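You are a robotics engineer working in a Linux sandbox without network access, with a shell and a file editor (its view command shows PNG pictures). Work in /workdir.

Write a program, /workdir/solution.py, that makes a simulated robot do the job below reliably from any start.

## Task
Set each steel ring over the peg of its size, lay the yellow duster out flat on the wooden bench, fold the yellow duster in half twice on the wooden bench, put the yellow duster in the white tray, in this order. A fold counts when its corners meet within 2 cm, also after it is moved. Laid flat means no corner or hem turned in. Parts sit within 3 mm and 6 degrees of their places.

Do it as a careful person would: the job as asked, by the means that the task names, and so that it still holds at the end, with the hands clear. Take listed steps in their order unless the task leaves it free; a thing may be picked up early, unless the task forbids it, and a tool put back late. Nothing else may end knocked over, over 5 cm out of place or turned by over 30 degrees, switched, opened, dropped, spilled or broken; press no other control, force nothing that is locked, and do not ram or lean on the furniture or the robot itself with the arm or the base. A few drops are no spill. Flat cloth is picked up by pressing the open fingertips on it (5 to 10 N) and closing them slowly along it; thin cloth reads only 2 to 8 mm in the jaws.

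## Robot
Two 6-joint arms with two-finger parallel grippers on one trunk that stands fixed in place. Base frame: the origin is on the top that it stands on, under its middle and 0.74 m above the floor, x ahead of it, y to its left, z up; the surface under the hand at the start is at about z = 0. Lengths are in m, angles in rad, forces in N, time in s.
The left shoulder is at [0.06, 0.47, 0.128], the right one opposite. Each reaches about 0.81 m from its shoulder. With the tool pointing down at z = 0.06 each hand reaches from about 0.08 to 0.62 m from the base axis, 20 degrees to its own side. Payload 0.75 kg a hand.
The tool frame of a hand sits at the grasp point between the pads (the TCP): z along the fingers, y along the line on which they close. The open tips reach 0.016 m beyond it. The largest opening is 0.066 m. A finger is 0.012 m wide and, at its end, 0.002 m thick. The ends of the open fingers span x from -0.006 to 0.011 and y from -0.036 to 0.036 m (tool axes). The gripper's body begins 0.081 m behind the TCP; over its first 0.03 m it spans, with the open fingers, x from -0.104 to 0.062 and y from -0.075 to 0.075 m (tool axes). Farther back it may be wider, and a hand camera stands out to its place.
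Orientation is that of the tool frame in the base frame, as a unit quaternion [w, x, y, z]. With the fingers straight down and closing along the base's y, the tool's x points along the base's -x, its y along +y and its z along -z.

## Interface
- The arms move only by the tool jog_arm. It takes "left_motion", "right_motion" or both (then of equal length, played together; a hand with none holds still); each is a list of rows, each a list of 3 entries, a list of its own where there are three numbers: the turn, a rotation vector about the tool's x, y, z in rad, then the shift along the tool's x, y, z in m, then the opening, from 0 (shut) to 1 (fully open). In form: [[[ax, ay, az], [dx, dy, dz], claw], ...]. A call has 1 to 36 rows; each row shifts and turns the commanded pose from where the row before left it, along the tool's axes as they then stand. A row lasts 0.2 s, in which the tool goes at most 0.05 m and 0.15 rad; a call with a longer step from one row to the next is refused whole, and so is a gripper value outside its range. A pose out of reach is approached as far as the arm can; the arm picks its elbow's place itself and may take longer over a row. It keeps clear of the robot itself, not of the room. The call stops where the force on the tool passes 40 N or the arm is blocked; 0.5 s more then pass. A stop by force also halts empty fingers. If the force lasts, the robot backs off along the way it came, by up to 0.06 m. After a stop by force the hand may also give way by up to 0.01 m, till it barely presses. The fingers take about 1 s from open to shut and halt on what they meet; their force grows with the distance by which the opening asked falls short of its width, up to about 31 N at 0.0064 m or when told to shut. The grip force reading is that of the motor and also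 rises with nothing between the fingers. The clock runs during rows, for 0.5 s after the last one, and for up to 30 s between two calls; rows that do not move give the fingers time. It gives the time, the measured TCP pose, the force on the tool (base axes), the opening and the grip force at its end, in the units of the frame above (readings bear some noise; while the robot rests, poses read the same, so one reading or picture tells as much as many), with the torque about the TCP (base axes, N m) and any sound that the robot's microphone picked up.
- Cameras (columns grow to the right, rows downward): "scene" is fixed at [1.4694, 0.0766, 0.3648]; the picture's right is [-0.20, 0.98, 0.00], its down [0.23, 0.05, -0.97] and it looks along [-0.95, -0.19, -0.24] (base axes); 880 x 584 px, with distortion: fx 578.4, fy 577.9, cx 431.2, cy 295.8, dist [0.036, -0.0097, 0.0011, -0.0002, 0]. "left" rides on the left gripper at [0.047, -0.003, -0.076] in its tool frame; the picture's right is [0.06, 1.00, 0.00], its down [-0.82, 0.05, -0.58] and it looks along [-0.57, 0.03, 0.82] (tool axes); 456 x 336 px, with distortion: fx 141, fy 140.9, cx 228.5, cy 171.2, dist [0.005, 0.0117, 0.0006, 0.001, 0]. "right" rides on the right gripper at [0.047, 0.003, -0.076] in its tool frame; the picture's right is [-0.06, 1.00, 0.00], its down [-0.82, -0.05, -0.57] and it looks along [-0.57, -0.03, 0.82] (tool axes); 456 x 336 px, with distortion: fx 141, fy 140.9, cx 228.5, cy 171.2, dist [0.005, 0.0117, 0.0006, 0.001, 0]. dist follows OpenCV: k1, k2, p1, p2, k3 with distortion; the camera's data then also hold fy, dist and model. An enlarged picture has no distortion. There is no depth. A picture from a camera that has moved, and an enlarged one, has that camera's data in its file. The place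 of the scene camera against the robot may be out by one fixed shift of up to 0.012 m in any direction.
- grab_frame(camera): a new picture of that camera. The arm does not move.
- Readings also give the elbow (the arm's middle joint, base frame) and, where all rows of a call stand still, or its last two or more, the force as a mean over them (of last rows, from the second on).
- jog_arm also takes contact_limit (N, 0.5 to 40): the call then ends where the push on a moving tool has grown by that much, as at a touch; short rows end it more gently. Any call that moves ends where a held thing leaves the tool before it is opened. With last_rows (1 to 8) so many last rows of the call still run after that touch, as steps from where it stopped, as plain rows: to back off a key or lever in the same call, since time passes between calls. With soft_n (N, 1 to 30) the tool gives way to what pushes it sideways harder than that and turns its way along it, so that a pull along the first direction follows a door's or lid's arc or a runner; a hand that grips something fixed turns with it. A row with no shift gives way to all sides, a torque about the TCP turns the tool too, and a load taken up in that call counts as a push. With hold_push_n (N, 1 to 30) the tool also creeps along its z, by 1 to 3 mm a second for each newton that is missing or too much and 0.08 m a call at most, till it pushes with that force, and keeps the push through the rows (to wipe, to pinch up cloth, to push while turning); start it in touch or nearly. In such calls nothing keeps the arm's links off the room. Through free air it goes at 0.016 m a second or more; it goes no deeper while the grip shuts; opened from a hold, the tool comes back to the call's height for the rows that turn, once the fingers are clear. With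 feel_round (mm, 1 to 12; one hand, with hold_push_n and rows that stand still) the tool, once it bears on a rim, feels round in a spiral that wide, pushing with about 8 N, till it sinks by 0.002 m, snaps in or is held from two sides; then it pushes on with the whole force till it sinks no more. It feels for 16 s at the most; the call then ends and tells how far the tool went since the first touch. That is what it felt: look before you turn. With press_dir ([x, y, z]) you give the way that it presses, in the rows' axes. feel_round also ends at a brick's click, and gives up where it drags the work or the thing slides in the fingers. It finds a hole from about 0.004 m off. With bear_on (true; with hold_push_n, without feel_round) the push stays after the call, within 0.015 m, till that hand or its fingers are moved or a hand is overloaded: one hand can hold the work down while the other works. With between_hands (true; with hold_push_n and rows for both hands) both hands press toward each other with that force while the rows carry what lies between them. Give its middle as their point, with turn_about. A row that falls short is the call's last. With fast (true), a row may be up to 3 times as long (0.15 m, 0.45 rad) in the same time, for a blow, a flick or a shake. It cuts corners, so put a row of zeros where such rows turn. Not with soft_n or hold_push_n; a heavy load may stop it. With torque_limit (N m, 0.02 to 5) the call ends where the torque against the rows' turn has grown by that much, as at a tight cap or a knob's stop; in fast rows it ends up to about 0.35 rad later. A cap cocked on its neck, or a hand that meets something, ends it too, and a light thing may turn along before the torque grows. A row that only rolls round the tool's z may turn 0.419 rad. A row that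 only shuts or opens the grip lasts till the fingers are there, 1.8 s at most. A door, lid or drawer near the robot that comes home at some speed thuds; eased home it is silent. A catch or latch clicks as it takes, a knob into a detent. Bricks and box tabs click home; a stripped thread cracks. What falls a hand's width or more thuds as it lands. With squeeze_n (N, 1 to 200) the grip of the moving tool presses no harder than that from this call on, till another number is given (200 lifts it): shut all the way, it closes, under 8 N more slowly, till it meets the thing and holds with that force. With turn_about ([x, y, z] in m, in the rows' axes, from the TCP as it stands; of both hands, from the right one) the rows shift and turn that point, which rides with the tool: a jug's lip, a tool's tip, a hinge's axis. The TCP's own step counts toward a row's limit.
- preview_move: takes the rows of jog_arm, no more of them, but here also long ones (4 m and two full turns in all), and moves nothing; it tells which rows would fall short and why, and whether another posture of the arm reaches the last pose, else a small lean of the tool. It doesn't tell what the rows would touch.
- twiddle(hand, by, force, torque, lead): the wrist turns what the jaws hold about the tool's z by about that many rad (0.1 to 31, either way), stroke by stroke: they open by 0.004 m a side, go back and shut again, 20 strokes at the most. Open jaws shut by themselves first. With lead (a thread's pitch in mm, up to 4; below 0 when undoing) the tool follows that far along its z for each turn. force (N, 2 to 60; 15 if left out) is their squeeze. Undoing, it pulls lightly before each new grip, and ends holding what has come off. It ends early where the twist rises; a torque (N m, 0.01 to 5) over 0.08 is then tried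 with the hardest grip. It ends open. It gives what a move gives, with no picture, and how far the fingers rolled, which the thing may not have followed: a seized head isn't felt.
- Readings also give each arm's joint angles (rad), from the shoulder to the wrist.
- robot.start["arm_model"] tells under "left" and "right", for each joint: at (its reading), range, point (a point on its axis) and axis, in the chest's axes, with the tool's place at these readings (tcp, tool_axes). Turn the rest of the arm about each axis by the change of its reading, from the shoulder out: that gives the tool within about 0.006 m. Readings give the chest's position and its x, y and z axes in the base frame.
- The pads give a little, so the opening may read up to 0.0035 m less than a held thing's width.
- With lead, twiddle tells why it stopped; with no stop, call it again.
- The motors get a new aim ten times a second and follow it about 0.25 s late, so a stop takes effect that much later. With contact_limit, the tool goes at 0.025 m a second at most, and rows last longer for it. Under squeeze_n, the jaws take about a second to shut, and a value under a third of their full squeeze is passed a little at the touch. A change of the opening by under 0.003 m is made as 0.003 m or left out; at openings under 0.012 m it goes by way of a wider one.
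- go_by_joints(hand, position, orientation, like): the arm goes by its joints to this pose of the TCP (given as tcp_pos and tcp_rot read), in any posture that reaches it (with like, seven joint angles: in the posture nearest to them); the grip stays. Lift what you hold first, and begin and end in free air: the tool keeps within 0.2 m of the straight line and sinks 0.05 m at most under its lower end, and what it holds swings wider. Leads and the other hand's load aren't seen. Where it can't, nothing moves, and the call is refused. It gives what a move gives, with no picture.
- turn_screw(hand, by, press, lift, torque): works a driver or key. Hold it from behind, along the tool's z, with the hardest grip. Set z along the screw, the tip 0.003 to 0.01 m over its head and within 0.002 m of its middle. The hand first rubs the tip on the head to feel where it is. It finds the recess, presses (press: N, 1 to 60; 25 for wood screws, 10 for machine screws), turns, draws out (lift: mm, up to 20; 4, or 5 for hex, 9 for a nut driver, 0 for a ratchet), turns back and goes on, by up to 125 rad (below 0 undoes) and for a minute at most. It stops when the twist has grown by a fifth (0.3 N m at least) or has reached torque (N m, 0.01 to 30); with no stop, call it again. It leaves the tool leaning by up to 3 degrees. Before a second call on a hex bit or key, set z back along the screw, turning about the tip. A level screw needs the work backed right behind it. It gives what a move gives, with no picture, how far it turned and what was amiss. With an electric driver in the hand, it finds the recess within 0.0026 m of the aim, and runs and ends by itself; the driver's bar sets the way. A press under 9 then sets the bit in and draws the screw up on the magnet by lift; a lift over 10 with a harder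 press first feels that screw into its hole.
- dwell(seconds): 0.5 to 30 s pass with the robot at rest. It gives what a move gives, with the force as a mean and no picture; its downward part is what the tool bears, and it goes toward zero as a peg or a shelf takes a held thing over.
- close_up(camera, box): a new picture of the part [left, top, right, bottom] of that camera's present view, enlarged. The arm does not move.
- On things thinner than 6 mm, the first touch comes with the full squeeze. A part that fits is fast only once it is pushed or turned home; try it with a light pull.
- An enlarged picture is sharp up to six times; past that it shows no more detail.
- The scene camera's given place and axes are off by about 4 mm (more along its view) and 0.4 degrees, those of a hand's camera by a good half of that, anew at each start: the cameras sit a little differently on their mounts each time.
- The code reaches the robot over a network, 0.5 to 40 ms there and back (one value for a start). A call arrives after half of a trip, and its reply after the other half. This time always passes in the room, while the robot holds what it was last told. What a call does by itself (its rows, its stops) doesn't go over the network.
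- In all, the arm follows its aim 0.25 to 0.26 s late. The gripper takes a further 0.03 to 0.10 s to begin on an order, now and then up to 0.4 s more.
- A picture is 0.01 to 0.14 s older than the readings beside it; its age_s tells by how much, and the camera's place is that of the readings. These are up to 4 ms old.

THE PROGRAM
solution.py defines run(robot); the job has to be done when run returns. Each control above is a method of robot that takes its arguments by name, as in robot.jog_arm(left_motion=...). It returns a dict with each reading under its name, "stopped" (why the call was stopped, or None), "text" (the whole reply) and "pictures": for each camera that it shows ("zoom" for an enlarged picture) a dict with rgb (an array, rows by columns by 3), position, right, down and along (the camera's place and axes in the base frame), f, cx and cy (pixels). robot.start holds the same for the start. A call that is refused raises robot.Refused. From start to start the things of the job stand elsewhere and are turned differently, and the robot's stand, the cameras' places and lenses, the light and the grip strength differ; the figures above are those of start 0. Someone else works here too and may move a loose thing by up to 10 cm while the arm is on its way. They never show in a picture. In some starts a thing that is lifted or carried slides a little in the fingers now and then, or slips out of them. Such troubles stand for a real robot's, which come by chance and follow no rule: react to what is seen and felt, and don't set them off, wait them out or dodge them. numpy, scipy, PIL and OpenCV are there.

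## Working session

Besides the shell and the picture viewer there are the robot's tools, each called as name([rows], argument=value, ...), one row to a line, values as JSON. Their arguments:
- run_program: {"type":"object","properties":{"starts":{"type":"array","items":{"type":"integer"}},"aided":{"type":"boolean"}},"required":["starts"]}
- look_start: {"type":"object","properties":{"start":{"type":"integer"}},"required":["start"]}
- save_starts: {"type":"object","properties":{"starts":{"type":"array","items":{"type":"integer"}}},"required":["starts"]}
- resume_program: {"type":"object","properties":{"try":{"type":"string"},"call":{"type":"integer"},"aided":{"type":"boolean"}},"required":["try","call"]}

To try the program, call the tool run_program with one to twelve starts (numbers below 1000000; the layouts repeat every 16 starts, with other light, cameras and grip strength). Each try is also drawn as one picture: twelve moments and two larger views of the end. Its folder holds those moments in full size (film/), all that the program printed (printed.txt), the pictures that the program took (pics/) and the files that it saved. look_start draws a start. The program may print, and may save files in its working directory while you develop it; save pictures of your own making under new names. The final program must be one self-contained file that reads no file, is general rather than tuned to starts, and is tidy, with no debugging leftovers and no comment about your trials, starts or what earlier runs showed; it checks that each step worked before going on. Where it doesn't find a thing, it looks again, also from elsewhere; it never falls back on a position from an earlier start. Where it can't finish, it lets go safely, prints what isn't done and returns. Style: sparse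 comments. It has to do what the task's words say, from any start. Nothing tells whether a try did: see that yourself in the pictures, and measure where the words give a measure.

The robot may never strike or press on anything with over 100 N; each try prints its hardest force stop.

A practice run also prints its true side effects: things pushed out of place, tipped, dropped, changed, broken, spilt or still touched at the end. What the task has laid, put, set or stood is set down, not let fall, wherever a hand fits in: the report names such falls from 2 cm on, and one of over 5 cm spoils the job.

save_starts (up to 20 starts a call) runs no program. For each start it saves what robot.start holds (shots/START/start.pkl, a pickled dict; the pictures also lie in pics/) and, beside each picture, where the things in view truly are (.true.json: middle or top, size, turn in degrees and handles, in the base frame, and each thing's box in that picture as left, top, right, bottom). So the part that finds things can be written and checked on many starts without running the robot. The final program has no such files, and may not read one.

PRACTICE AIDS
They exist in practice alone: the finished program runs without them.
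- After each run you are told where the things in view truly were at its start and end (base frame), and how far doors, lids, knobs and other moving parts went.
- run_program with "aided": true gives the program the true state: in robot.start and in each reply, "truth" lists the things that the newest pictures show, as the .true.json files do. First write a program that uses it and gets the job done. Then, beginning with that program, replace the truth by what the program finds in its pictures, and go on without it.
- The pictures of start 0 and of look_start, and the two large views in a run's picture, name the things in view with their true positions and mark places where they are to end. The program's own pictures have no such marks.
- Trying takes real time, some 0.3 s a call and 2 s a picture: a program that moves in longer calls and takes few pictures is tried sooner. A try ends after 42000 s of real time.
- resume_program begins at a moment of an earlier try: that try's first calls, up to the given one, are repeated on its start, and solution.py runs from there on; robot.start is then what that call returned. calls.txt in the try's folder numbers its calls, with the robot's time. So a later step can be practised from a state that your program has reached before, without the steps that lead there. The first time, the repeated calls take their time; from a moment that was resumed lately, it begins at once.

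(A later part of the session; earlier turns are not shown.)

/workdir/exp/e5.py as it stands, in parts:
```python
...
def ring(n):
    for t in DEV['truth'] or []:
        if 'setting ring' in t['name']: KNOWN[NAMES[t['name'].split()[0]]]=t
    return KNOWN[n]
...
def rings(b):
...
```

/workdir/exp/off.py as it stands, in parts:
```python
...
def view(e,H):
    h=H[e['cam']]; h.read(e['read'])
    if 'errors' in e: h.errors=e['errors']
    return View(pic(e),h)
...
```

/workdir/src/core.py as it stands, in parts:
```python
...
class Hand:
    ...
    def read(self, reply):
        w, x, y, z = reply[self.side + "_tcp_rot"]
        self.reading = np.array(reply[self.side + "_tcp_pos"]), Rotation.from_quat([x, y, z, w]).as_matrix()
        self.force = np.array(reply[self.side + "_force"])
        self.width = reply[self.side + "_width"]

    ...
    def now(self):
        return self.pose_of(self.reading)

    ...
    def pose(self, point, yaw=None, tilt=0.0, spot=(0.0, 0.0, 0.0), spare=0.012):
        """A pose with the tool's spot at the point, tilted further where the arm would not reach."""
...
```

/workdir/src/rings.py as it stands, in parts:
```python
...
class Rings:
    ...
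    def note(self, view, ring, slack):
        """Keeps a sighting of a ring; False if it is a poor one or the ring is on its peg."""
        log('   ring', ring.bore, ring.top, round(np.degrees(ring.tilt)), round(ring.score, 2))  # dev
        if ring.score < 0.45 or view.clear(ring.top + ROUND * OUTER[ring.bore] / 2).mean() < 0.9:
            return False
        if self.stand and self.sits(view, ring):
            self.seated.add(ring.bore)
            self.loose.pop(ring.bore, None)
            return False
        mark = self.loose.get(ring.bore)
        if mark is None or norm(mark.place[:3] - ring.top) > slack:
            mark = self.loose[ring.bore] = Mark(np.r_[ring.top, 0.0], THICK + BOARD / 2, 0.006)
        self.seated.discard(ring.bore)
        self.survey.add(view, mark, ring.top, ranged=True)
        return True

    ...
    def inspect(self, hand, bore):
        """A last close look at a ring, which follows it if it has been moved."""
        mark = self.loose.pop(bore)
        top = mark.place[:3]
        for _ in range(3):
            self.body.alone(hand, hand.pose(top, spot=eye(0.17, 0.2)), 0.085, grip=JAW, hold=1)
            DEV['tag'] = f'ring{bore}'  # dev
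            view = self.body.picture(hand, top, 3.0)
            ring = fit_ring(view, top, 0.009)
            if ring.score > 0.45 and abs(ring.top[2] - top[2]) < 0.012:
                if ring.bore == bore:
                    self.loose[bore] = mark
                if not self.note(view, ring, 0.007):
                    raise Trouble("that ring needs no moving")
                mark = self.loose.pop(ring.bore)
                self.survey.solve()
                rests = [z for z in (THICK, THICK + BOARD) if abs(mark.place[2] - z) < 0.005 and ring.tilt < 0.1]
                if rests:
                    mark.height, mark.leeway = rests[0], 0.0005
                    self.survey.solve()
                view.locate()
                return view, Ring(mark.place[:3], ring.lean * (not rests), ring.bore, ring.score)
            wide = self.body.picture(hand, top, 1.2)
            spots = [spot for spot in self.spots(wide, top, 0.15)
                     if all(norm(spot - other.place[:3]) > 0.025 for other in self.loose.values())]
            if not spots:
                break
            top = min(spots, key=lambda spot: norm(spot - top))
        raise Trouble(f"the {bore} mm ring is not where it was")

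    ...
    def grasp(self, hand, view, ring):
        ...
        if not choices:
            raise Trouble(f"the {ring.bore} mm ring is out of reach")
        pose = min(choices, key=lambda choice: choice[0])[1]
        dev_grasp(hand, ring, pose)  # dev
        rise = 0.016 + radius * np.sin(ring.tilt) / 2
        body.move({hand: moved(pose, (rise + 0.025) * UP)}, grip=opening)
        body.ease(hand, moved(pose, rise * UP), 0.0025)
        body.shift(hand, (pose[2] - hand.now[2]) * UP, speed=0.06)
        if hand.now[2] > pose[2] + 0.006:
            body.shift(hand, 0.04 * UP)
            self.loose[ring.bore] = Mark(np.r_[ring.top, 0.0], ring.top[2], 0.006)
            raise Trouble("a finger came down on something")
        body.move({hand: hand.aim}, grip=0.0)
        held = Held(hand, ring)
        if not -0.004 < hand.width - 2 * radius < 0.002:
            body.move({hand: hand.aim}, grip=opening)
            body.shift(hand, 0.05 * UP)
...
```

```bash
cd /workdir && python3 - <<'E'
s=open('src/rings.py').read()
s=s.replace("if ring.score < 0.45 or view.clear","if ring.score < 0.62 or view.clear")
s=s.replace("if ring.score > 0.45 and abs(ring.top[2] - top[2]) < 0.012:","if ring.score > 0.62 and abs(ring.top[2] - top[2]) < 0.012:")
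s=s.replace("if hand.now[2] > pose[2] + 0.006:","if hand.now[2] > pose[2] + 0.006 + 0.008 * ring.tilt:")
open('src/rings.py','w').write(s)
E
cat src/core.py src/dev.py src/see.py src/rings.py exp/e6.py > solution.py; cat exp/mock.py | head -80; timeout 500 python3 exp/mock.py 16 17 2>&1 | tail -20
```

```text
"""Kinematic stand-in with a crude renderer for smoke tests: python3 exp/mock.py START"""
import sys, os, pickle, json, numpy as np, importlib.util, cv2
from scipy.spatial.transform import Rotation as Rot
class Refused(Exception): pass
NM={'eight':8,'twelve':12,'sixteen':16,'twenty':20,'twenty-four':24,'thirty':30}
OD=dict(zip((30,24,20,16,12,8),(.0534,.0473,.0423,.0373,.0322,.0272))); PP=dict(zip((30,24,20,16,12,8),(0,.0611,.1167,.1673,.2128,.2533)))
class Robot:
    Refused=Refused
    def __init__(s,n):
        s.start=pickle.load(open(f'/workdir/shots/{n%16}/start.pkl','rb')); T={}
        for c in ('scene','left','right'):
            d=json.load(open(f'/workdir/shots/{n%16}/pics/000_{c}.true.json'))
            for t in (d if isinstance(d,list) else d.get('things',d)): T[t['name']]=t
        T.setdefault('ring stand',dict(name='ring stand',centre=[.53,-.3,.02]))
        s.start['truth']=list(T.values()); s.t=0; s.calls=0; s.pics=0; s.T=T
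        s.rings={NM[t['name'].split()[0]]:t for t in T.values() if 'setting ring' in t['name']}; s.sy=[t for t in T.values() if 'ring stand' in t['name']][0]['centre'][1]
        s.p={h:np.array(s.start[h+'_tcp_pos']) for h in('left','right')}; s.R={}; s.w={h:.066 for h in s.p}; s.held={}; s.m={}
        for h in s.p:
            w,x,y,z=s.start[h+'_tcp_rot']; R=s.R[h]=Rot.from_quat([x,y,z,w]).as_matrix(); c=s.start['pictures'][h]
            s.m[h]=((c['position']-s.p[h])@R,R.T@np.c_[c['right'],c['down'],c['along']])
        s.cloth=np.array([t for t in T.values() if 'yellow duster' in t['name']][0]['own_corners'])
    def reply(s,**k):
        if all(t['centre'][2]>.03 for t in s.rings.values()) and not s.held:
            T=[t for t in s.T.values() if 'yellow duster' in t['name']][0]; y=s.sy+.37; T['own_corners']=[[.16,y-.14,0],[.445,y-.14,0],[.445,y+.14,0],[.16,y+.14,0]]; T['lies_open']=.9; T['centre']=[.3,y,0]; s.cloth=np.array(T['own_corners'])
        r={a:b for a,b in s.start.items() if a!='pictures'}; r.update(time=s.t,stopped=None,text='',pictures={})
        for h in s.p:
            q=Rot.from_matrix(s.R[h]).as_quat(); r[h+'_tcp_pos']=s.p[h].tolist(); r[h+'_tcp_rot']=[q[3],*q[:3]]; r[h+'_width']=max(s.w[h],OD[s.held[h][0]]-.001 if h in s.held else .002)
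        r.update(k); s.calls+=1; return r
    def jog_arm(s,left_motion=None,right_motion=None,**o):
        if left_motion and right_motion: assert len(left_motion)==len(right_motion)
        k=3 if o.get('fast') else 1; json.dumps([left_motion,right_motion,o])
        for h,m in (('left',left_motion),('right',right_motion)):
            if not m: continue
            assert 1<=len(m)<=36; n=len(m)
            for a,d,g in m:
                assert np.linalg.norm(d)<=.05*k and 0<=g<=1 and np.linalg.norm(a)<=.15*k,(a,d,g)
                s.p[h]=s.p[h]+s.R[h]@d; s.R[h]=s.R[h]@Rot.from_rotvec(a).as_matrix(); s.w[h]=g*.066
                w=s.p[h]-.2*s.R[h][:,2]-[.06,.47 if h=='left' else -.47,.128]
                if np.linalg.norm(w)>.607: print('FAR',h,s.p[h].round(3),np.linalg.norm(w).round(3),round(s.t,1))
                if h in s.held:
                    b,l=s.held[h]; c=s.p[h]+s.R[h]@l
                    if s.w[h]>OD[b]: del s.held[h]; c[2]=.0333 if c[2]>.025 else .007
                    s.rings[b]['centre']=c.tolist()
                else:
                    for b,t in s.rings.items():
                        l=(t['centre']-s.p[h])@s.R[h]
                        if s.w[h]<OD[b] and np.linalg.norm(l-[0,0,.01])<.012: s.held[h]=(b,l)
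        s.t+=n*.2+.5; return s.reply()
    def go_by_joints(s,**k): json.dumps(k); return s.reply()
    def dwell(s,seconds): s.t+=seconds; return s.reply()
    def close_up(s,camera,box):
        c=s.start['pictures'][camera]; H,W=c['rgb'].shape[:2]; assert 0<=box[0]<box[2]<=W and 0<=box[1]<box[3]<=H,box
        s.pics+=1
        if camera=='scene': return dict(pictures={'zoom':c},text='',stopped=None,truth=s.reply()['truth'])
        k=W/(box[2]-box[0]); f=c['f']*k; m=(np.array([c['cx'],c['cy']])-box[:2])*k; pos=s.p[camera]+s.R[camera]@s.m[camera][0]; R=s.R[camera]@s.m[camera][1]
        im=np.zeros((H,W,3),np.uint8); im[:]=(180,135,95); a=np.linspace(0,6.283,48); C=np.c_[np.cos(a),np.sin(a),0*a]
        def poly(P,col,hull=False):
            q=(np.array(P)-pos)@R
            if q[:,2].min()<.02: return
            u=((f*q[:,:2]/q[:,2:]+m)*16).astype(np.int32); cv2.fillPoly(im,[cv2.convexHull(u) if hull else u],col,cv2.LINE_AA,4)
        for x in np.arange(.365,.69,.033): poly([[x,s.sy-.035,.01],[x+.034,s.sy-.035,.01],[x+.034,s.sy+.195,.01],[x,s.sy+.195,.01]],(130,75,78)); poly([[x,s.sy-.03,.026],[x+.034,s.sy-.03,.026],[x+.034,s.sy+.03,.026],[x,s.sy+.03,.026]],(200,140,85))
        if s.t<float(os.environ.get('TC',1e9)): poly(s.cloth*[1,1,0],(215,185,50),True)
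        for b in OD: p=np.array([.41+PP[b],s.sy,0]); r=b/2000-.0005; poly(np.r_[p+C*r+[0,0,.0263],p+C*r+[0,0,.0415]],(70,70,72),True)
        for b,t in sorted(s.rings.items(),key=lambda x:x[1]['centre'][2]):
            p=np.array(t['centre'])+[0,0,.007]; poly(p+C*(OD[b]/2-.0004),(225,225,228)); poly(p+C*(b/2000+.0004),(90,70,60))
        im=np.clip(im+np.random.normal(0,2,im.shape),0,255).astype(np.uint8)
        return dict(text='',stopped=None,truth=s.reply()['truth'],pictures={'zoom':dict(rgb=im,position=pos.tolist(),right=R[:,0],down=R[:,1],along=R[:,2],f=f,cx=m[0],cy=m[1])})
if __name__=='__main__':
    import time
    for n in map(int,sys.argv[1:]):
        d=f'/tmp/mock/000_start{n}'; os.system(f'rm -rf {d}'); os.makedirs(d); os.chdir(d); t0=time.time()
        sp=importlib.util.spec_from_file_location('sol','/workdir/solution.py'); m=importlib.util.module_from_spec(sp); sp.loader.exec_module(m)
        r=Robot(n); m.run(r); print(n,'time',round(r.t),'calls',r.calls,'pics',r.pics,'cpu',round(time.time()-t0),'rings',len(r.rings))
16 time 263 calls 250 pics 74 cpu 16 rings 6
17 time 287 calls 259 pics 70 cpu 17 rings 6
```

run_program(starts=[16,17,18,19,20,21,22,23,24,25,27,28], aided=true)

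```text
start 16: the program ran to its end; ended at 252 s after 252 calls; force stops 0; side effects: none; picture: runs/010_start16/film.png
truly, at the start (base frame, m): eight millimetre setting ring middle [0.262, -0.141, 0.007], turned -117.0 degrees; twelve millimetre setting ring middle [0.474, -0.058, 0.007], turned 151.0 degrees; sixteen millimetre setting ring middle [0.505, -0.175, 0.017], turned 74.0 degrees; twenty millimetre setting ring middle [0.585, 0.052, 0.007], turned -152.0 degrees; twenty-four millimetre setting ring middle [0.37, -0.119, 0.017], turned 113.0 degrees; thirty millimetre setting ring middle [0.652, -0.19, 0.017], turned 75.0 degrees; yellow duster middle [0.49, 0.114, 0.019], its own corners [[0.46, 0.045, 0.001], [0.412, 0.153, 0.001], [0.454, 0.189, 0.001], [0.581, 0.144, 0.001]], 23% lying open; wooden bench top [0.335, -0.05, 0.0], turned 90.0 degrees; white tray top [0.584, 0.359, 0.003], turned 91.0 degrees; blue t-shirt middle [0.338, -0.522, 0.044], its own corners (two of the hem, then the upper outer ends) [[0.33, -0.428, 0.003], [0.356, -0.532, 0.002], [0.209, -0.441, 0.012], [0.397, -0.453, 0.001]], the middle of its top edge [0.306, -0.632, 0.005], 12% lying open; duster tray middle [0.584, 0.359, 0.011], turned 91.0 degrees; ring stand middle [0.53, -0.3, 0.027], turned 90.0 degrees
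truly, at the end (base frame, m): eight millimetre setting ring middle [0.259, -0.038, 0.007], turned -115.0 degrees; twelve millimetre setting ring middle [0.462, -0.027, 0.007], turned 126.0 degrees; sixteen millimetre setting ring middle [0.338, -0.155, 0.017], turned 78.0 degrees; twenty millimetre setting ring middle [0.587, 0.042, 0.007], turned -155.0 degrees; twenty-four millimetre setting ring middle [0.23, -0.108, 0.017], turned 105.0 degrees; thirty millimetre setting ring middle [0.455, -0.069, 0.007], turned 67.0 degrees; yellow duster middle [0.49, 0.114, 0.019], its own corners [[0.46, 0.045, 0.001], [0.412, 0.153, 0.001], [0.454, 0.189, 0.001], [0.581, 0.144, 0.001]], 23% lying open; wooden bench top [0.335, -0.05, 0.0], turned 90.0 degrees; white tray top [0.584, 0.359, 0.003], turned 91.0 degrees; ring stand middle [0.356, -0.2, 0.027], turned 123.0 degrees; red kit board middle [0.375, -0.229, 0.008], turned 82.0 degrees; duster tray middle [0.584, 0.359, 0.011], turned 91.0 degrees; blue t-shirt middle [0.338, -0.522, 0.044], its own corners (two of the hem, then the upper outer ends) [[0.33, -0.428, 0.003], [0.356, -0.532, 0.002], [0.209, -0.441, 0.012], [0.397, -0.453, 0.001]], the middle of its top edge [0.306, -0.632, 0.005], 12% lying open; long test bolt middle [0.5, 0.13, -0.349], turned 180.0 degrees; gauge bridge middle [0.43, 0.13, -0.351], turned 90.0 degrees; dowel pin middle [0.5, -0.065, -0.348], turned 90.0 degrees
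Trying again: a finger came down on something
Trying again: a finger came down on something
Trying again: a finger came down on something
Trying again: a finger came down on something
Trying again: a finger came down on something
Trying again: a finger came down on something
Trying again: a finger came down on something
Trying again: a finger came down on something
Trying again: a finger came down on something
Trying again: a finger came down on something
Trying again: a finger came down on something
Trying again: a finger came down on something
Trying again: a finger came down on something
Trying again: a finger came down on something
Trying again: a finger came down on something
Trying again: a finger came down on something
Trying again: a finger came down on something
Trying again: a finger came down on something
Trying again: a finger came down on something
  File "solution.py", line 1007, in grab
    raise Trouble('no pinch')
<run_path>.Trouble: no pinch

start 17: the program ran to its end; ended at 463 s after 342 calls; force stops 0; side effects: none; picture: runs/010_start17/film.png
truly, at the start (base frame, m): eight millimetre setting ring middle [0.706, -0.071, 0.007], turned -20.0 degrees; twelve millimetre setting ring middle [0.714, -0.162, 0.007], turned 120.0 degrees; sixteen millimetre setting ring middle [0.546, -0.191, 0.017], turned -34.0 degrees; twenty millimetre setting ring middle [0.369, -0.235, 0.017], turned 174.0 degrees; twenty-four millimetre setting ring middle [0.433, -0.091, 0.013], turned -27.0 degrees; thirty millimetre setting ring middle [0.617, -0.052, 0.007], turned -29.0 degrees; yellow duster middle [0.513, 0.066, 0.019], its own corners [[0.511, -0.01, 0.002], [0.43, 0.081, 0.004], [0.46, 0.119, 0.001], [0.616, 0.117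, 0.001]], 27% lying open; wooden bench top [0.335, -0.05, 0.0], turned 90.0 degrees; white tray top [0.585, 0.37, 0.003], turned 90.0 degrees; blue t-shirt middle [0.338, -0.522, 0.044], its own corners (two of the hem, then the upper outer ends) [[0.33, -0.428, 0.003], [0.356, -0.532, 0.002], [0.209, -0.441, 0.012], [0.397, -0.453, 0.001]], the middle of its top edge [0.306, -0.632, 0.005], 12% lying open; ring stand middle [0.53, -0.3, 0.027], turned 90.0 degrees; duster tray middle [0.585, 0.37, 0.011], turned 90.0 degrees
truly, at the end (base frame, m): eight millimetre setting ring middle [0.663, -0.3, 0.033], turned -26.0 degrees; twelve millimetre setting ring middle [0.621, -0.299, 0.033], turned 107.0 degrees; sixteen millimetre setting ring middle [0.576, -0.3, 0.033], turned -45.0 degrees; twenty millimetre setting ring middle [0.525, -0.3, 0.033], turned 142.0 degrees; twenty-four millimetre setting ring middle [0.47, -0.3, 0.033], turned -100.0 degrees; thirty millimetre setting ring middle [0.409, -0.301, 0.033], turned -53.0 degrees; yellow duster middle [0.217, 0.1, 0.005], its own corners [[0.186, -0.064, 0.001], [0.38, 0.016, 0.001], [0.267, 0.287, 0.001], [0.157, 0.2, 0.02]], 67% lying open; wooden bench top [0.335, -0.05, 0.0], turned 90.0 degrees; white tray top [0.585, 0.37, 0.003], turned 90.0 degrees; blue t-shirt middle [0.338, -0.522, 0.044], its own corners (two of the hem, then the upper outer ends) [[0.33, -0.428, 0.003], [0.356, -0.532, 0.002], [0.209, -0.441, 0.012], [0.397, -0.453, 0.001]], the middle of its top edge [0.306, -0.632, 0.005], 12% lying open; ring stand middle [0.528, -0.3, 0.027], turned 90.0 degrees; red kit board middle [0.529, -0.22, 0.008], turned 90.0 degrees
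Trying again: a finger came down on something
Trying again: the 30 mm ring slipped out
Trying again: a finger came down on something
Trying again: the 8 mm ring was not gripped well
Trying again: that ring needs no moving

start 18: the program ran to its end; ended at 388 s after 336 calls; force stops 1, the hardest at 41 N; side effects: gauge duster is still touched; picture: runs/010_start18/film.png
truly, at the start (base frame, m): eight millimetre setting ring middle [0.318, -0.146, 0.007], turned 92.0 degrees; twelve millimetre setting ring middle [0.398, -0.037, 0.007], turned 13.0 degrees; sixteen millimetre setting ring middle [0.528, -0.225, 0.017], turned 167.0 degrees; twenty millimetre setting ring middle [0.564, 0.033, 0.007], turned -179.0 degrees; twenty-four millimetre setting ring middle [0.322, -0.228, 0.007], turned 113.0 degrees; thirty millimetre setting ring middle [0.643, -0.116, 0.017], turned 28.0 degrees; yellow duster middle [0.515, 0.151, 0.019], its own corners [[0.504, 0.07, 0.001], [0.43, 0.158, 0.001], [0.437, 0.196, 0.002], [0.581, 0.165, 0.001]], 26% lying open; wooden bench top [0.335, -0.05, 0.0], turned 90.0 degrees; white tray top [0.601, 0.35, 0.003], turned 88.0 degrees; red kit board middle [0.53, -0.22, 0.008], turned 90.0 degrees; ring stand middle [0.53, -0.3, 0.027], turned 90.0 degrees; duster tray middle [0.601, 0.35, 0.011], turned 88.0 degrees
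truly, at the end (base frame, m): eight millimetre setting ring middle [0.663, -0.3, 0.033], turned 16.0 degrees; twelve millimetre setting ring middle [0.622, -0.299, 0.033], turned -74.0 degrees; sixteen millimetre setting ring middle [0.577, -0.3, 0.033], turned 154.0 degrees; twenty millimetre setting ring middle [0.527, -0.299, 0.033], turned 156.0 degrees; twenty-four millimetre setting ring middle [0.471, -0.299, 0.033], turned 92.0 degrees; thirty millimetre setting ring middle [0.411, -0.3, 0.033], turned 24.0 degrees; yellow duster middle [0.19, 0.057, 0.01], its own corners [[0.134, -0.073, 0.0], [0.183, 0.172, 0.001], [0.167, 0.209, 0.005], [0.252, -0.043, 0.001]], 36% lying open; wooden bench top [0.335, -0.05, 0.0], turned 90.0 degrees; white tray top [0.601, 0.35, 0.003], turned 88.0 degrees; red kit board middle [0.53, -0.22, 0.008], turned 90.0 degrees; beige kit board middle [0.395, 0.17, -0.189], turned 90.0 degrees; ring stand middle [0.529, -0.3, 0.027], turned 90.0 degrees; dowel pin middle [0.38, -0.065, -0.348], turned 90.0 degrees; riser block middle [0.385, -0.132, -0.359], turned 90.0 degrees; dowel pin middle [0.44, -0.065, -0.348], turned 90.0 degrees; fixture base middle [0.325, 0.13, -0.355], turned 90.0 degrees
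Trying again: the 16 mm ring was not gripped well
Trying again: the 16 mm ring is not where it was
Trying again: a finger came down on something
", line 227, in travel
    raise Trouble("an arm is held up")
<run_path>.Trouble: an arm is held up

start 19: the program ran to its end; ended at 386 s after 300 calls; force stops 0; side effects: none; picture: runs/010_start19/film.png
truly, at the start (base frame, m): eight millimetre setting ring middle [0.412, -0.162, 0.017], turned -168.0 degrees; twelve millimetre setting ring middle [0.309, -0.157, 0.007], turned -54.0 degrees; sixteen millimetre setting ring middle [0.501, -0.196, 0.017], turned 138.0 degrees; twenty millimetre setting ring middle [0.386, -0.215, 0.017], turned 16.0 degrees; twenty-four millimetre setting ring middle [0.61, -0.133, 0.017], turned -127.0 degrees; thirty millimetre setting ring middle [0.486, -0.066, 0.007], turned -170.0 degrees; yellow duster middle [0.55, 0.092, 0.018], its own corners [[0.541, 0.021, 0.001], [0.464, 0.101, 0.013], [0.48, 0.149, 0.008], [0.614, 0.119, 0.001]], 26% lying open; wooden bench top [0.335, -0.05, 0.0], turned 90.0 degrees; white tray top [0.603, 0.338, 0.003], turned 88.0 degrees; blue t-shirt middle [0.338, -0.522, 0.044], its own corners (two of the hem, then the upper outer ends) [[0.33, -0.428, 0.003], [0.356, -0.532, 0.002], [0.209, -0.441, 0.012], [0.397, -0.453, 0.001]], the middle of its top edge [0.306, -0.632, 0.005], 12% lying open; duster tray middle [0.603, 0.338, 0.011], turned 88.0 degrees; ring stand middle [0.53, -0.3, 0.027], turned 90.0 degrees
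truly, at the end (base frame, m): eight millimetre setting ring middle [0.663, -0.3, 0.033], turned 164.0 degrees; twelve millimetre setting ring middle [0.622, -0.3, 0.033], turned -86.0 degrees; sixteen millimetre setting ring middle [0.577, -0.3, 0.033], turned 134.0 degrees; twenty millimetre setting ring middle [0.526, -0.3, 0.033], turned -2.0 degrees; twenty-four millimetre setting ring middle [0.471, -0.3, 0.033], turned -136.0 degrees; thirty millimetre setting ring middle [0.41, -0.3, 0.033], turned 167.0 degrees; yellow duster middle [0.217, 0.062, 0.005], its own corners [[0.173, -0.075, 0.01], [0.336, -0.078, 0.001], [0.347, 0.132, 0.001], [0.167, 0.181, 0.009]], 61% lying open; wooden bench top [0.335, -0.05, 0.0], turned 90.0 degrees; white tray top [0.603, 0.338, 0.003], turned 88.0 degrees; blue t-shirt middle [0.338, -0.522, 0.044], its own corners (two of the hem, then the upper outer ends) [[0.33, -0.428, 0.003], [0.356, -0.532, 0.002], [0.209, -0.441, 0.012], [0.397, -0.453, 0.001]], the middle of its top edge [0.306, -0.632, 0.005], 12% lying open; ring stand middle [0.529, -0.3, 0.027], turned 90.0 degrees; red kit board middle [0.53, -0.22, 0.008], turned 90.0 degrees
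Trying again: a finger came down on something
Trying again: a finger came down on something

start 20: the program ran to its end; ended at 524 s after 466 calls; force stops 0; side effects: none; picture: runs/010_start20/film.png
truly, at the start (base frame, m): eight millimetre setting ring middle [0.284, -0.189, 0.007], turned 145.0 degrees; twelve millimetre setting ring middle [0.633, -0.164, 0.017], turned 148.0 degrees; sixteen millimetre setting ring middle [0.533, -0.197, 0.017], turned -2.0 degrees; twenty millimetre setting ring middle [0.242, -0.123, 0.007], turned -78.0 degrees; twenty-four millimetre setting ring middle [0.486, -0.087, 0.013], turned 134.0 degrees; thirty millimetre setting ring middle [0.67, -0.088, 0.013], turned -87.0 degrees; yellow duster middle [0.544, 0.089, 0.016], its own corners [[0.541, 0.022, 0.002], [0.463, 0.101, 0.012], [0.469, 0.167, 0.001], [0.638, 0.136, 0.001]], 29% lying open; wooden bench top [0.335, -0.05, 0.0], turned 90.0 degrees; white tray top [0.597, 0.349, 0.003], turned 88.0 degrees; blue t-shirt middle [0.338, -0.522, 0.044], its own corners (two of the hem, then the upper outer ends) [[0.33, -0.428, 0.003], [0.356, -0.532, 0.002], [0.209, -0.441, 0.012], [0.397, -0.453, 0.001]], the middle of its top edge [0.306, -0.632, 0.005], 12% lying open; duster tray middle [0.597, 0.349, 0.011], turned 88.0 degrees; ring stand middle [0.53, -0.3, 0.027], turned 90.0 degrees
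truly, at the end (base frame, m): eight millimetre setting ring middle [0.663, -0.304, 0.033], turned 104.0 degrees; twelve millimetre setting ring middle [0.623, -0.303, 0.033], turned 151.0 degrees; sixteen millimetre setting ring middle [0.577, -0.303, 0.033], turned -23.0 degrees; twenty millimetre setting ring middle [0.526, -0.302, 0.033], turned -159.0 degrees; twenty-four millimetre setting ring middle [0.471, -0.301, 0.033], turned 52.0 degrees; thirty millimetre setting ring middle [0.41, -0.3, 0.033], turned -63.0 degrees; yellow duster middle [0.288, 0.059, 0.005], its own corners [[0.168, -0.059, 0.042], [0.184, 0.183, 0.03], [0.415, 0.179, 0.001], [0.384, 0.011, 0.006]], 68% lying open; wooden bench top [0.335, -0.05, 0.0], turned 90.0 degrees; white tray top [0.597, 0.349, 0.003], turned 88.0 degrees; blue t-shirt middle [0.338, -0.522, 0.044], its own corners (two of the hem, then the upper outer ends) [[0.33, -0.428, 0.003], [0.356, -0.532, 0.002], [0.209, -0.441, 0.012], [0.397, -0.453, 0.001]], the middle of its top edge [0.306, -0.632, 0.005], 12% lying open; ring stand middle [0.529, -0.302, 0.027], turned 89.0 degrees; red kit board middle [0.53, -0.22, 0.008], turned 90.0 degrees
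Trying again: the 12 mm ring was not gripped well
Trying again: a finger came down on something
Trying again: a finger came down on something
Trying again: the 12 mm ring was not gripped well
Trying again: the 12 mm ring slipped out
Trying again: a finger came down on something

start 21: the program ran to its end; ended at 681 s after 583 calls; force stops 2, the hardest at 48 N; side effects: gauge duster is still touched; picture: runs/010_start21/film.png
truly, at the start (base frame, m): eight millimetre setting ring middle [0.354, -0.206, 0.012], turned -87.0 degrees; twelve millimetre setting ring middle [0.697, -0.096, 0.013], turned -168.0 degrees; sixteen millimetre setting ring middle [0.492, -0.226, 0.017], turned -1.0 degrees; twenty millimetre setting ring middle [0.432, -0.047, 0.007], turned 108.0 degrees; twenty-four millimetre setting ring middle [0.424, -0.149, 0.017], turned -120.0 degrees; thirty millimetre setting ring middle [0.626, -0.216, 0.017], turned -20.0 degrees; yellow duster middle [0.566, 0.125, 0.018], its own corners [[0.563, 0.045, 0.001], [0.479, 0.121, 0.001], [0.493, 0.181, 0.001], [0.649, 0.191, 0.001]], 28% lying open; wooden bench top [0.335, -0.05, 0.0], turned 90.0 degrees; white tray top [0.592, 0.347, 0.003], turned 87.0 degrees; blue t-shirt middle [0.338, -0.522, 0.044], its own corners (two of the hem, then the upper outer ends) [[0.33, -0.428, 0.003], [0.356, -0.532, 0.002], [0.209, -0.441, 0.012], [0.397, -0.453, 0.001]], the middle of its top edge [0.306, -0.632, 0.005], 12% lying open; duster tray middle [0.592, 0.347, 0.011], turned 87.0 degrees; beige kit board middle [0.395, 0.17, -0.189], turned 90.0 degrees; ring stand middle [0.53, -0.3, 0.027], turned 90.0 degrees
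truly, at the end (base frame, m): twelve millimetre setting ring middle [0.698, -0.096, 0.013], turned -170.0 degrees; sixteen millimetre setting ring middle [0.578, -0.291, 0.033], turned -13.0 degrees; twenty millimetre setting ring middle [0.527, -0.293, 0.033], turned 75.0 degrees; twenty-four millimetre setting ring middle [0.472, -0.295, 0.033], turned -135.0 degrees; thirty millimetre setting ring middle [0.411, -0.297, 0.033], turned -18.0 degrees; yellow duster middle [0.185, 0.06, 0.009], its own corners [[0.124, -0.106, 0.022], [0.115, 0.004, 0.011], [0.164, 0.254, 0.004], [0.16, -0.017, 0.019]], 31% lying open; wooden bench top [0.335, -0.05, 0.0], turned 90.0 degrees; white tray top [0.592, 0.347, 0.003], turned 87.0 degrees; grey kit board middle [0.088, 0.17, -0.189], turned 90.0 degrees; rack post middle [-0.002, -0.05, -0.317], turned 90.0 degrees; rack post middle [-0.002, -0.115, -0.317], turned 90.0 degrees; beige kit board middle [0.395, 0.17, -0.189], turned 90.0 degrees; red kit board middle [0.53, -0.22, 0.008], turned 90.0 degrees; rack base middle [0.033, 0.13, -0.346], turned 90.0 degrees; ring stand middle [0.53, -0.293, 0.027], turned 92.0 degrees; green kit board middle [0.088, 0.13, -0.356], turned 90.0 degrees
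Trying again: the 8 mm ring slipped out
Trying again: a finger came down on something
Trying again: the 12 mm ring is not where it was
Trying again: the 8 mm ring slipped out
Trying again: the 12 mm ring is not where it was
Trying again: the 12 mm ring is not where it was
Trying again: the 12 mm ring is not where it was
Trying again: the 12 mm ring is not where it was
Trying again: the 12 mm ring is not where it was
", line 227, in travel
    raise Trouble("an arm is held up")
<run_path>.Trouble: an arm is held up

start 22: the program ran to its end; ended at 310 s after 265 calls; force stops 0; side effects: none; picture: runs/010_start22/film.png
truly, at the start (base frame, m): eight millimetre setting ring middle [0.467, -0.077, 0.007], turned -161.0 degrees; twelve millimetre setting ring middle [0.404, -0.193, 0.017], turned 119.0 degrees; sixteen millimetre setting ring middle [0.515, -0.215, 0.017], turned -84.0 degrees; twenty millimetre setting ring middle [0.323, -0.266, 0.007], turned -115.0 degrees; twenty-four millimetre setting ring middle [0.355, -0.115, 0.014], turned -1.0 degrees; thirty millimetre setting ring middle [0.676, -0.068, 0.007], turned 132.0 degrees; yellow duster middle [0.585, 0.099, 0.018], its own corners [[0.582, 0.039, 0.001], [0.505, 0.114, 0.023], [0.518, 0.163, 0.001], [0.648, 0.107, 0.003]], 23% lying open; wooden bench top [0.335, -0.05, 0.0], turned 90.0 degrees; white tray top [0.593, 0.353, 0.003], turned 89.0 degrees; red kit board middle [0.53, -0.22, 0.008], turned 90.0 degrees; ring stand middle [0.53, -0.3, 0.027], turned 90.0 degrees
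truly, at the end (base frame, m): eight millimetre setting ring middle [0.665, -0.294, 0.033], turned 166.0 degrees; twelve millimetre setting ring middle [0.624, -0.294, 0.033], turned 106.0 degrees; sixteen millimetre setting ring middle [0.579, -0.295, 0.033], turned -94.0 degrees; twenty millimetre setting ring middle [0.528, -0.296, 0.033], turned -130.0 degrees; twenty-four millimetre setting ring middle [0.472, -0.297, 0.033], turned 23.0 degrees; thirty millimetre setting ring middle [0.411, -0.299, 0.033], turned 115.0 degrees; yellow duster middle [0.204, 0.071, 0.008], its own corners [[0.162, -0.031, 0.028], [0.164, 0.206, 0.001], [0.36, 0.144, 0.001], [0.158, -0.04, 0.015]], 44% lying open; wooden bench top [0.335, -0.05, 0.0], turned 90.0 degrees; white tray top [0.593, 0.353, 0.003], turned 89.0 degrees; blue t-shirt middle [0.338, -0.522, 0.044], its own corners (two of the hem, then the upper outer ends) [[0.33, -0.428, 0.003], [0.356, -0.532, 0.002], [0.209, -0.441, 0.012], [0.397, -0.453, 0.001]], the middle of its top edge [0.306, -0.632, 0.005], 12% lying open; ring stand middle [0.53, -0.297, 0.027], turned 91.0 degrees; red kit board middle [0.53, -0.22, 0.008], turned 90.0 degrees

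start 23: the program ran to its end; ended at 130 s after 135 calls; force stops 0; side effects: ring is still touched; picture: runs/010_start23/film.png
truly, at the start (base frame, m): eight millimetre setting ring middle [0.464, -0.198, 0.017], turned -150.0 degrees; twelve millimetre setting ring middle [0.688, -0.231, 0.017], turned -68.0 degrees; sixteen millimetre setting ring middle [0.542, -0.191, 0.017], turned -29.0 degrees; twenty millimetre setting ring middle [0.38, -0.135, 0.017], turned -128.0 degrees; twenty-four millimetre setting ring middle [0.466, -0.077, 0.007], turned 33.0 degrees; thirty millimetre setting ring middle [0.664, -0.139, 0.017], turned -76.0 degrees; yellow duster middle [0.492, 0.07, 0.018], its own corners [[0.483, -0.016, 0.001], [0.403, 0.088, 0.002], [0.43, 0.113, 0.012], [0.552, 0.102, 0.003]], 24% lying open; wooden bench top [0.335, -0.05, 0.0], turned 90.0 degrees; white tray top [0.593, 0.354, 0.003], turned 88.0 degrees; blue t-shirt middle [0.338, -0.522, 0.044], its own corners (two of the hem, then the upper outer ends) [[0.33, -0.428, 0.003], [0.356, -0.532, 0.002], [0.209, -0.441, 0.012], [0.397, -0.453, 0.001]], the middle of its top edge [0.306, -0.632, 0.005], 12% lying open; duster tray middle [0.593, 0.354, 0.011], turned 88.0 degrees
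truly, at the end (base frame, m): eight millimetre setting ring middle [0.29, 0.017, 0.039], turned -174.0 degrees; twelve millimetre setting ring middle [0.688, -0.231, 0.017], turned -68.0 degrees; sixteen millimetre setting ring middle [0.542, -0.191, 0.017], turned -29.0 degrees; twenty millimetre setting ring middle [0.527, -0.294, 0.033], turned -157.0 degrees; twenty-four millimetre setting ring middle [0.466, -0.077, 0.007], turned 33.0 degrees; thirty millimetre setting ring middle [0.664, -0.139, 0.017], turned -76.0 degrees; yellow duster middle [0.492, 0.07, 0.018], its own corners [[0.483, -0.016, 0.001], [0.403, 0.088, 0.002], [0.43, 0.113, 0.012], [0.552, 0.102, 0.003]], 24% lying open; wooden bench top [0.335, -0.05, 0.0], turned 90.0 degrees; white tray top [0.593, 0.354, 0.003], turned 88.0 degrees; red kit board middle [0.53, -0.22, 0.008], turned 90.0 degrees; duster tray middle [0.593, 0.354, 0.011], turned 88.0 degrees; ring stand middle [0.53, -0.294, 0.027], turned 92.0 degrees; dowel pin middle [0.44, -0.065, -0.348], turned 90.0 degrees; gauge bridge middle [0.43, 0.13, -0.351], turned 90.0 degrees; riser block middle [0.385, -0.132, -0.359], turned 90.0 degrees; blue kit board middle [0.395, 0.13, -0.35], turned 90.0 degrees
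)
                      ^^^^^^^^^^^^^^^^
AttributeError: 'NoneType' object has no attribute 'place'

                       ^^^^^^^^^^^^^^^^^
AttributeError: 'NoneType' object has no attribute 'place'

                       ^^^^^^^^^^^^^^^^^
AttributeError: 'NoneType' object has no attribute 'place'

start 24: the program ran to its end; ended at 459 s after 387 calls; force stops 0; side effects: none; picture: runs/010_start24/film.png
truly, at the start (base frame, m): eight millimetre setting ring middle [0.689, -0.174, 0.017], turned 73.0 degrees; twelve millimetre setting ring middle [0.619, -0.003, 0.007], turned -25.0 degrees; sixteen millimetre setting ring middle [0.577, -0.184, 0.017], turned 68.0 degrees; twenty millimetre setting ring middle [0.438, -0.135, 0.017], turned -77.0 degrees; twenty-four millimetre setting ring middle [0.337, -0.156, 0.007], turned 20.0 degrees; thirty millimetre setting ring middle [0.396, -0.036, 0.007], turned -158.0 degrees; yellow duster middle [0.453, 0.097, 0.018], its own corners [[0.439, 0.032, 0.001], [0.391, 0.107, 0.001], [0.389, 0.165, 0.001], [0.525, 0.105, 0.001]], 24% lying open; wooden bench top [0.335, -0.05, 0.0], turned 90.0 degrees; white tray top [0.601, 0.357, 0.003], turned 94.0 degrees; blue t-shirt middle [0.338, -0.522, 0.044], its own corners (two of the hem, then the upper outer ends) [[0.33, -0.428, 0.003], [0.356, -0.532, 0.002], [0.209, -0.441, 0.012], [0.397, -0.453, 0.001]], the middle of its top edge [0.306, -0.632, 0.005], 12% lying open; duster tray middle [0.601, 0.357, 0.011], turned 94.0 degrees; beige kit board middle [0.395, 0.17, -0.189], turned 90.0 degrees
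truly, at the end (base frame, m): eight millimetre setting ring middle [0.665, -0.301, 0.033], turned 62.0 degrees; twelve millimetre setting ring middle [0.624, -0.301, 0.033], turned -46.0 degrees; sixteen millimetre setting ring middle [0.578, -0.3, 0.033], turned 63.0 degrees; twenty millimetre setting ring middle [0.528, -0.3, 0.033], turned -106.0 degrees; twenty-four millimetre setting ring middle [0.472, -0.3, 0.033], turned 15.0 degrees; thirty millimetre setting ring middle [0.411, -0.3, 0.033], turned -164.0 degrees; yellow duster middle [0.22, 0.092, 0.006], its own corners [[0.198, -0.069, 0.017], [0.362, -0.012, 0.006], [0.295, 0.27, 0.001], [0.124, 0.181, 0.001]], 63% lying open; wooden bench top [0.335, -0.05, 0.0], turned 90.0 degrees; white tray top [0.601, 0.357, 0.003], turned 94.0 degrees; blue t-shirt middle [0.338, -0.522, 0.044], its own corners (two of the hem, then the upper outer ends) [[0.33, -0.428, 0.003], [0.356, -0.532, 0.002], [0.209, -0.441, 0.012], [0.397, -0.453, 0.001]], the middle of its top edge [0.306, -0.632, 0.005], 12% lying open; ring stand middle [0.53, -0.3, 0.027], turned 90.0 degrees; red kit board middle [0.53, -0.22, 0.008], turned 90.0 degrees
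Trying again: the 8 mm ring was not gripped well
Trying again: the 8 mm ring was not gripped well
Trying again: that ring needs no moving
Trying again: a finger came down on something

start 25: the program ran to its end; ended at 538 s after 497 calls; force stops 0; side effects: gauge duster is still touched; picture: runs/010_start25/film.png
truly, at the start (base frame, m): eight millimetre setting ring middle [0.493, 0.039, 0.007], turned -57.0 degrees; twelve millimetre setting ring middle [0.39, 0.089, 0.007], turned -12.0 degrees; sixteen millimetre setting ring middle [0.496, -0.118, 0.017], turned 165.0 degrees; twenty millimetre setting ring middle [0.261, -0.034, 0.007], turned 90.0 degrees; twenty-four millimetre setting ring middle [0.346, -0.029, 0.013], turned -42.0 degrees; thirty millimetre setting ring middle [0.648, 0.038, 0.007], turned 31.0 degrees; yellow duster middle [0.5, 0.184, 0.018], its own corners [[0.486, 0.109, 0.001], [0.41, 0.197, 0.001], [0.433, 0.237, 0.003], [0.566, 0.216, 0.003]], 27% lying open; wooden bench top [0.335, 0.05, 0.0], turned 90.0 degrees; white tray top [0.597, 0.468, 0.003], turned 91.0 degrees; blue t-shirt middle [0.338, -0.422, 0.044], its own corners (two of the hem, then the upper outer ends) [[0.33, -0.328, 0.003], [0.356, -0.432, 0.002], [0.209, -0.341, 0.012], [0.397, -0.353, 0.001]], the middle of its top edge [0.306, -0.532, 0.005], 12% lying open; ring stand middle [0.53, -0.2, 0.027], turned 90.0 degrees; duster tray middle [0.597, 0.468, 0.011], turned 91.0 degrees; red kit board middle [0.53, -0.12, 0.008], turned 90.0 degrees
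truly, at the end (base frame, m): eight millimetre setting ring middle [0.493, 0.039, 0.007], turned -57.0 degrees; twelve millimetre setting ring middle [0.39, 0.089, 0.007], turned -12.0 degrees; sixteen millimetre setting ring middle [0.497, -0.118, 0.017], turned 165.0 degrees; twenty millimetre setting ring middle [0.529, -0.198, 0.033], turned 85.0 degrees; twenty-four millimetre setting ring middle [0.342, -0.035, 0.024], turned 5.0 degrees; thirty millimetre setting ring middle [0.648, 0.038, 0.007], turned 31.0 degrees; yellow duster middle [0.174, 0.149, 0.009], its own corners [[0.245, 0.049, 0.001], [0.168, 0.307, 0.009], [0.206, 0.288, 0.006], [0.152, 0.038, 0.001]], 29% lying open; wooden bench top [0.335, 0.05, 0.0], turned 90.0 degrees; white tray top [0.597, 0.468, 0.003], turned 91.0 degrees; grey kit board middle [0.088, 0.27, -0.189], turned 90.0 degrees; red kit board middle [0.531, -0.12, 0.008], turned 90.0 degrees; beige kit board middle [0.395, 0.27, -0.189], turned 90.0 degrees; ring stand middle [0.531, -0.198, 0.027], turned 88.0 degrees; green kit board middle [0.088, 0.23, -0.356], turned 90.0 degrees
Trying again: the 24 mm ring was not gripped well
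Trying again: the 24 mm ring is not where it was
Trying again: the 20 mm ring was not gripped well
Trying again: the 20 mm ring was not gripped well
Trying again: the 20 mm ring was not gripped well
Trying again: the 20 mm ring was not gripped well
Trying again: the 20 mm ring was not gripped well
Trying again: the 20 mm ring was not gripped well
", line 227, in travel
    raise Trouble("an arm is held up")
<run_path>.Trouble: an arm is held up

start 27: the program ran to its end; ended at 680 s after 615 calls; force stops 3, the hardest at 40 N; side effects: gauge duster is still touched; picture: runs/010_start27/film.png
truly, at the start (base frame, m): eight millimetre setting ring middle [0.322, -0.122, 0.007], turned -8.0 degrees; twelve millimetre setting ring middle [0.732, -0.222, 0.007], turned -33.0 degrees; sixteen millimetre setting ring middle [0.519, -0.2, 0.017], turned 149.0 degrees; twenty millimetre setting ring middle [0.425, -0.09, 0.013], turned 9.0 degrees; twenty-four millimetre setting ring middle [0.335, -0.227, 0.007], turned 82.0 degrees; thirty millimetre setting ring middle [0.565, -0.123, 0.017], turned -40.0 degrees; yellow duster middle [0.577, 0.086, 0.02], its own corners [[0.571, 0.008, 0.001], [0.49, 0.099, 0.001], [0.506, 0.135, 0.002], [0.693, 0.12, 0.001]], 26% lying open; wooden bench top [0.335, -0.05, 0.0], turned 90.0 degrees; white tray top [0.585, 0.354, 0.003], turned 93.0 degrees; red kit board middle [0.53, -0.22, 0.008], turned 90.0 degrees; ring stand middle [0.53, -0.3, 0.027], turned 90.0 degrees; duster tray middle [0.585, 0.354, 0.011], turned 93.0 degrees
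truly, at the end (base frame, m): eight millimetre setting ring middle [0.664, -0.286, 0.033], turned -28.0 degrees; twelve millimetre setting ring middle [0.623, -0.287, 0.033], turned -27.0 degrees; sixteen millimetre setting ring middle [0.578, -0.289, 0.033], turned 139.0 degrees; twenty millimetre setting ring middle [0.527, -0.292, 0.033], turned -69.0 degrees; twenty-four millimetre setting ring middle [0.472, -0.294, 0.033], turned 76.0 degrees; thirty millimetre setting ring middle [0.411, -0.296, 0.033], turned -48.0 degrees; yellow duster middle [0.25, 0.103, 0.012], its own corners [[0.213, -0.007, 0.001], [0.212, 0.172, 0.002], [0.218, 0.207, 0.011], [0.27, 0.009, 0.001]], 28% lying open; wooden bench top [0.335, -0.05, 0.0], turned 90.0 degrees; white tray top [0.585, 0.354, 0.003], turned 93.0 degrees; duster tray middle [0.585, 0.354, 0.011], turned 93.0 degrees; red kit board middle [0.53, -0.22, 0.008], turned 90.0 degrees; blue kit board middle [0.395, 0.13, -0.35], turned 90.0 degrees
Trying again: the 8 mm ring was not gripped well
Trying again: the 8 mm ring was not gripped well
Trying again: a finger came down on something
Trying again: a finger came down on something
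  File "solution.py", line 1007, in grab
    raise Trouble('no pinch')
<run_path>.Trouble: no pinch

start 28: the program ran to its end; ended at 434 s after 375 calls; force stops 1, the hardest at 42 N; side effects: gauge duster is still touched; picture: runs/010_start28/film.png
truly, at the start (base frame, m): eight millimetre setting ring middle [0.429, -0.027, 0.007], turned -119.0 degrees; twelve millimetre setting ring middle [0.63, 0.045, 0.007], turned 92.0 degrees; sixteen millimetre setting ring middle [0.521, -0.179, 0.017], turned 82.0 degrees; twenty millimetre setting ring middle [0.585, -0.12, 0.017], turned -15.0 degrees; twenty-four millimetre setting ring middle [0.344, -0.142, 0.012], turned -121.0 degrees; thirty millimetre setting ring middle [0.672, -0.122, 0.017], turned 50.0 degrees; yellow duster middle [0.523, 0.072, 0.019], its own corners [[0.488, -0.007, 0.001], [0.443, 0.093, 0.001], [0.465, 0.134, 0.001], [0.634, 0.114, 0.001]], 26% lying open; wooden bench top [0.335, -0.05, 0.0], turned 90.0 degrees; white tray top [0.599, 0.339, 0.003], turned 82.0 degrees; blue t-shirt middle [0.338, -0.522, 0.044], its own corners (two of the hem, then the upper outer ends) [[0.33, -0.428, 0.003], [0.356, -0.532, 0.002], [0.209, -0.441, 0.012], [0.397, -0.453, 0.001]], the middle of its top edge [0.306, -0.632, 0.005], 12% lying open; duster tray middle [0.599, 0.339, 0.011], turned 82.0 degrees; ring stand middle [0.53, -0.3, 0.027], turned 90.0 degrees
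truly, at the end (base frame, m): eight millimetre setting ring middle [0.261, -0.049, 0.007], turned -117.0 degrees; twelve millimetre setting ring middle [0.286, -0.041, 0.014], turned 72.0 degrees; sixteen millimetre setting ring middle [0.578, -0.3, 0.033], turned 63.0 degrees; twenty millimetre setting ring middle [0.549, -0.125, 0.017], turned 20.0 degrees; twenty-four millimetre setting ring middle [0.473, -0.3, 0.033], turned -108.0 degrees; thirty millimetre setting ring middle [0.217, 0.001, 0.007], turned 123.0 degrees; yellow duster middle [0.358, 0.066, 0.21], its own corners [[0.356, -0.027, 0.289], [0.338, 0.011, 0.093], [0.374, 0.183, 0.063], [0.397, 0.172, 0.305]], 11% lying open; wooden bench top [0.335, -0.05, 0.0], turned 90.0 degrees; white tray top [0.599, 0.339, 0.003], turned 82.0 degrees; red kit board middle [0.53, -0.22, 0.008], turned 90.0 degrees; duster tray middle [0.599, 0.339, 0.011], turned 82.0 degrees; ring stand middle [0.53, -0.3, 0.027], turned 90.0 degrees
Trying again: the 20 mm ring is not where it was
Trying again: the 8 mm ring slipped out
Trying again: the 30 mm ring slipped out
Trying again: a finger came down on something
Trying again: a finger came down on something
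Trying again: a finger came down on something
Trying again: a finger came down on something
Trying again: a finger came down on something
Trying again: a finger came down on something
Trying again: a finger came down on something
Trying again: a finger came down on something
Trying again: a finger came down on something
Trying again: a finger came down on something
Trying again: a finger came down on something
 not reach {np.round(point, 2)}")
<run_path>.Trouble: the left hand does not reach [0.47 0.17 0.28]
```

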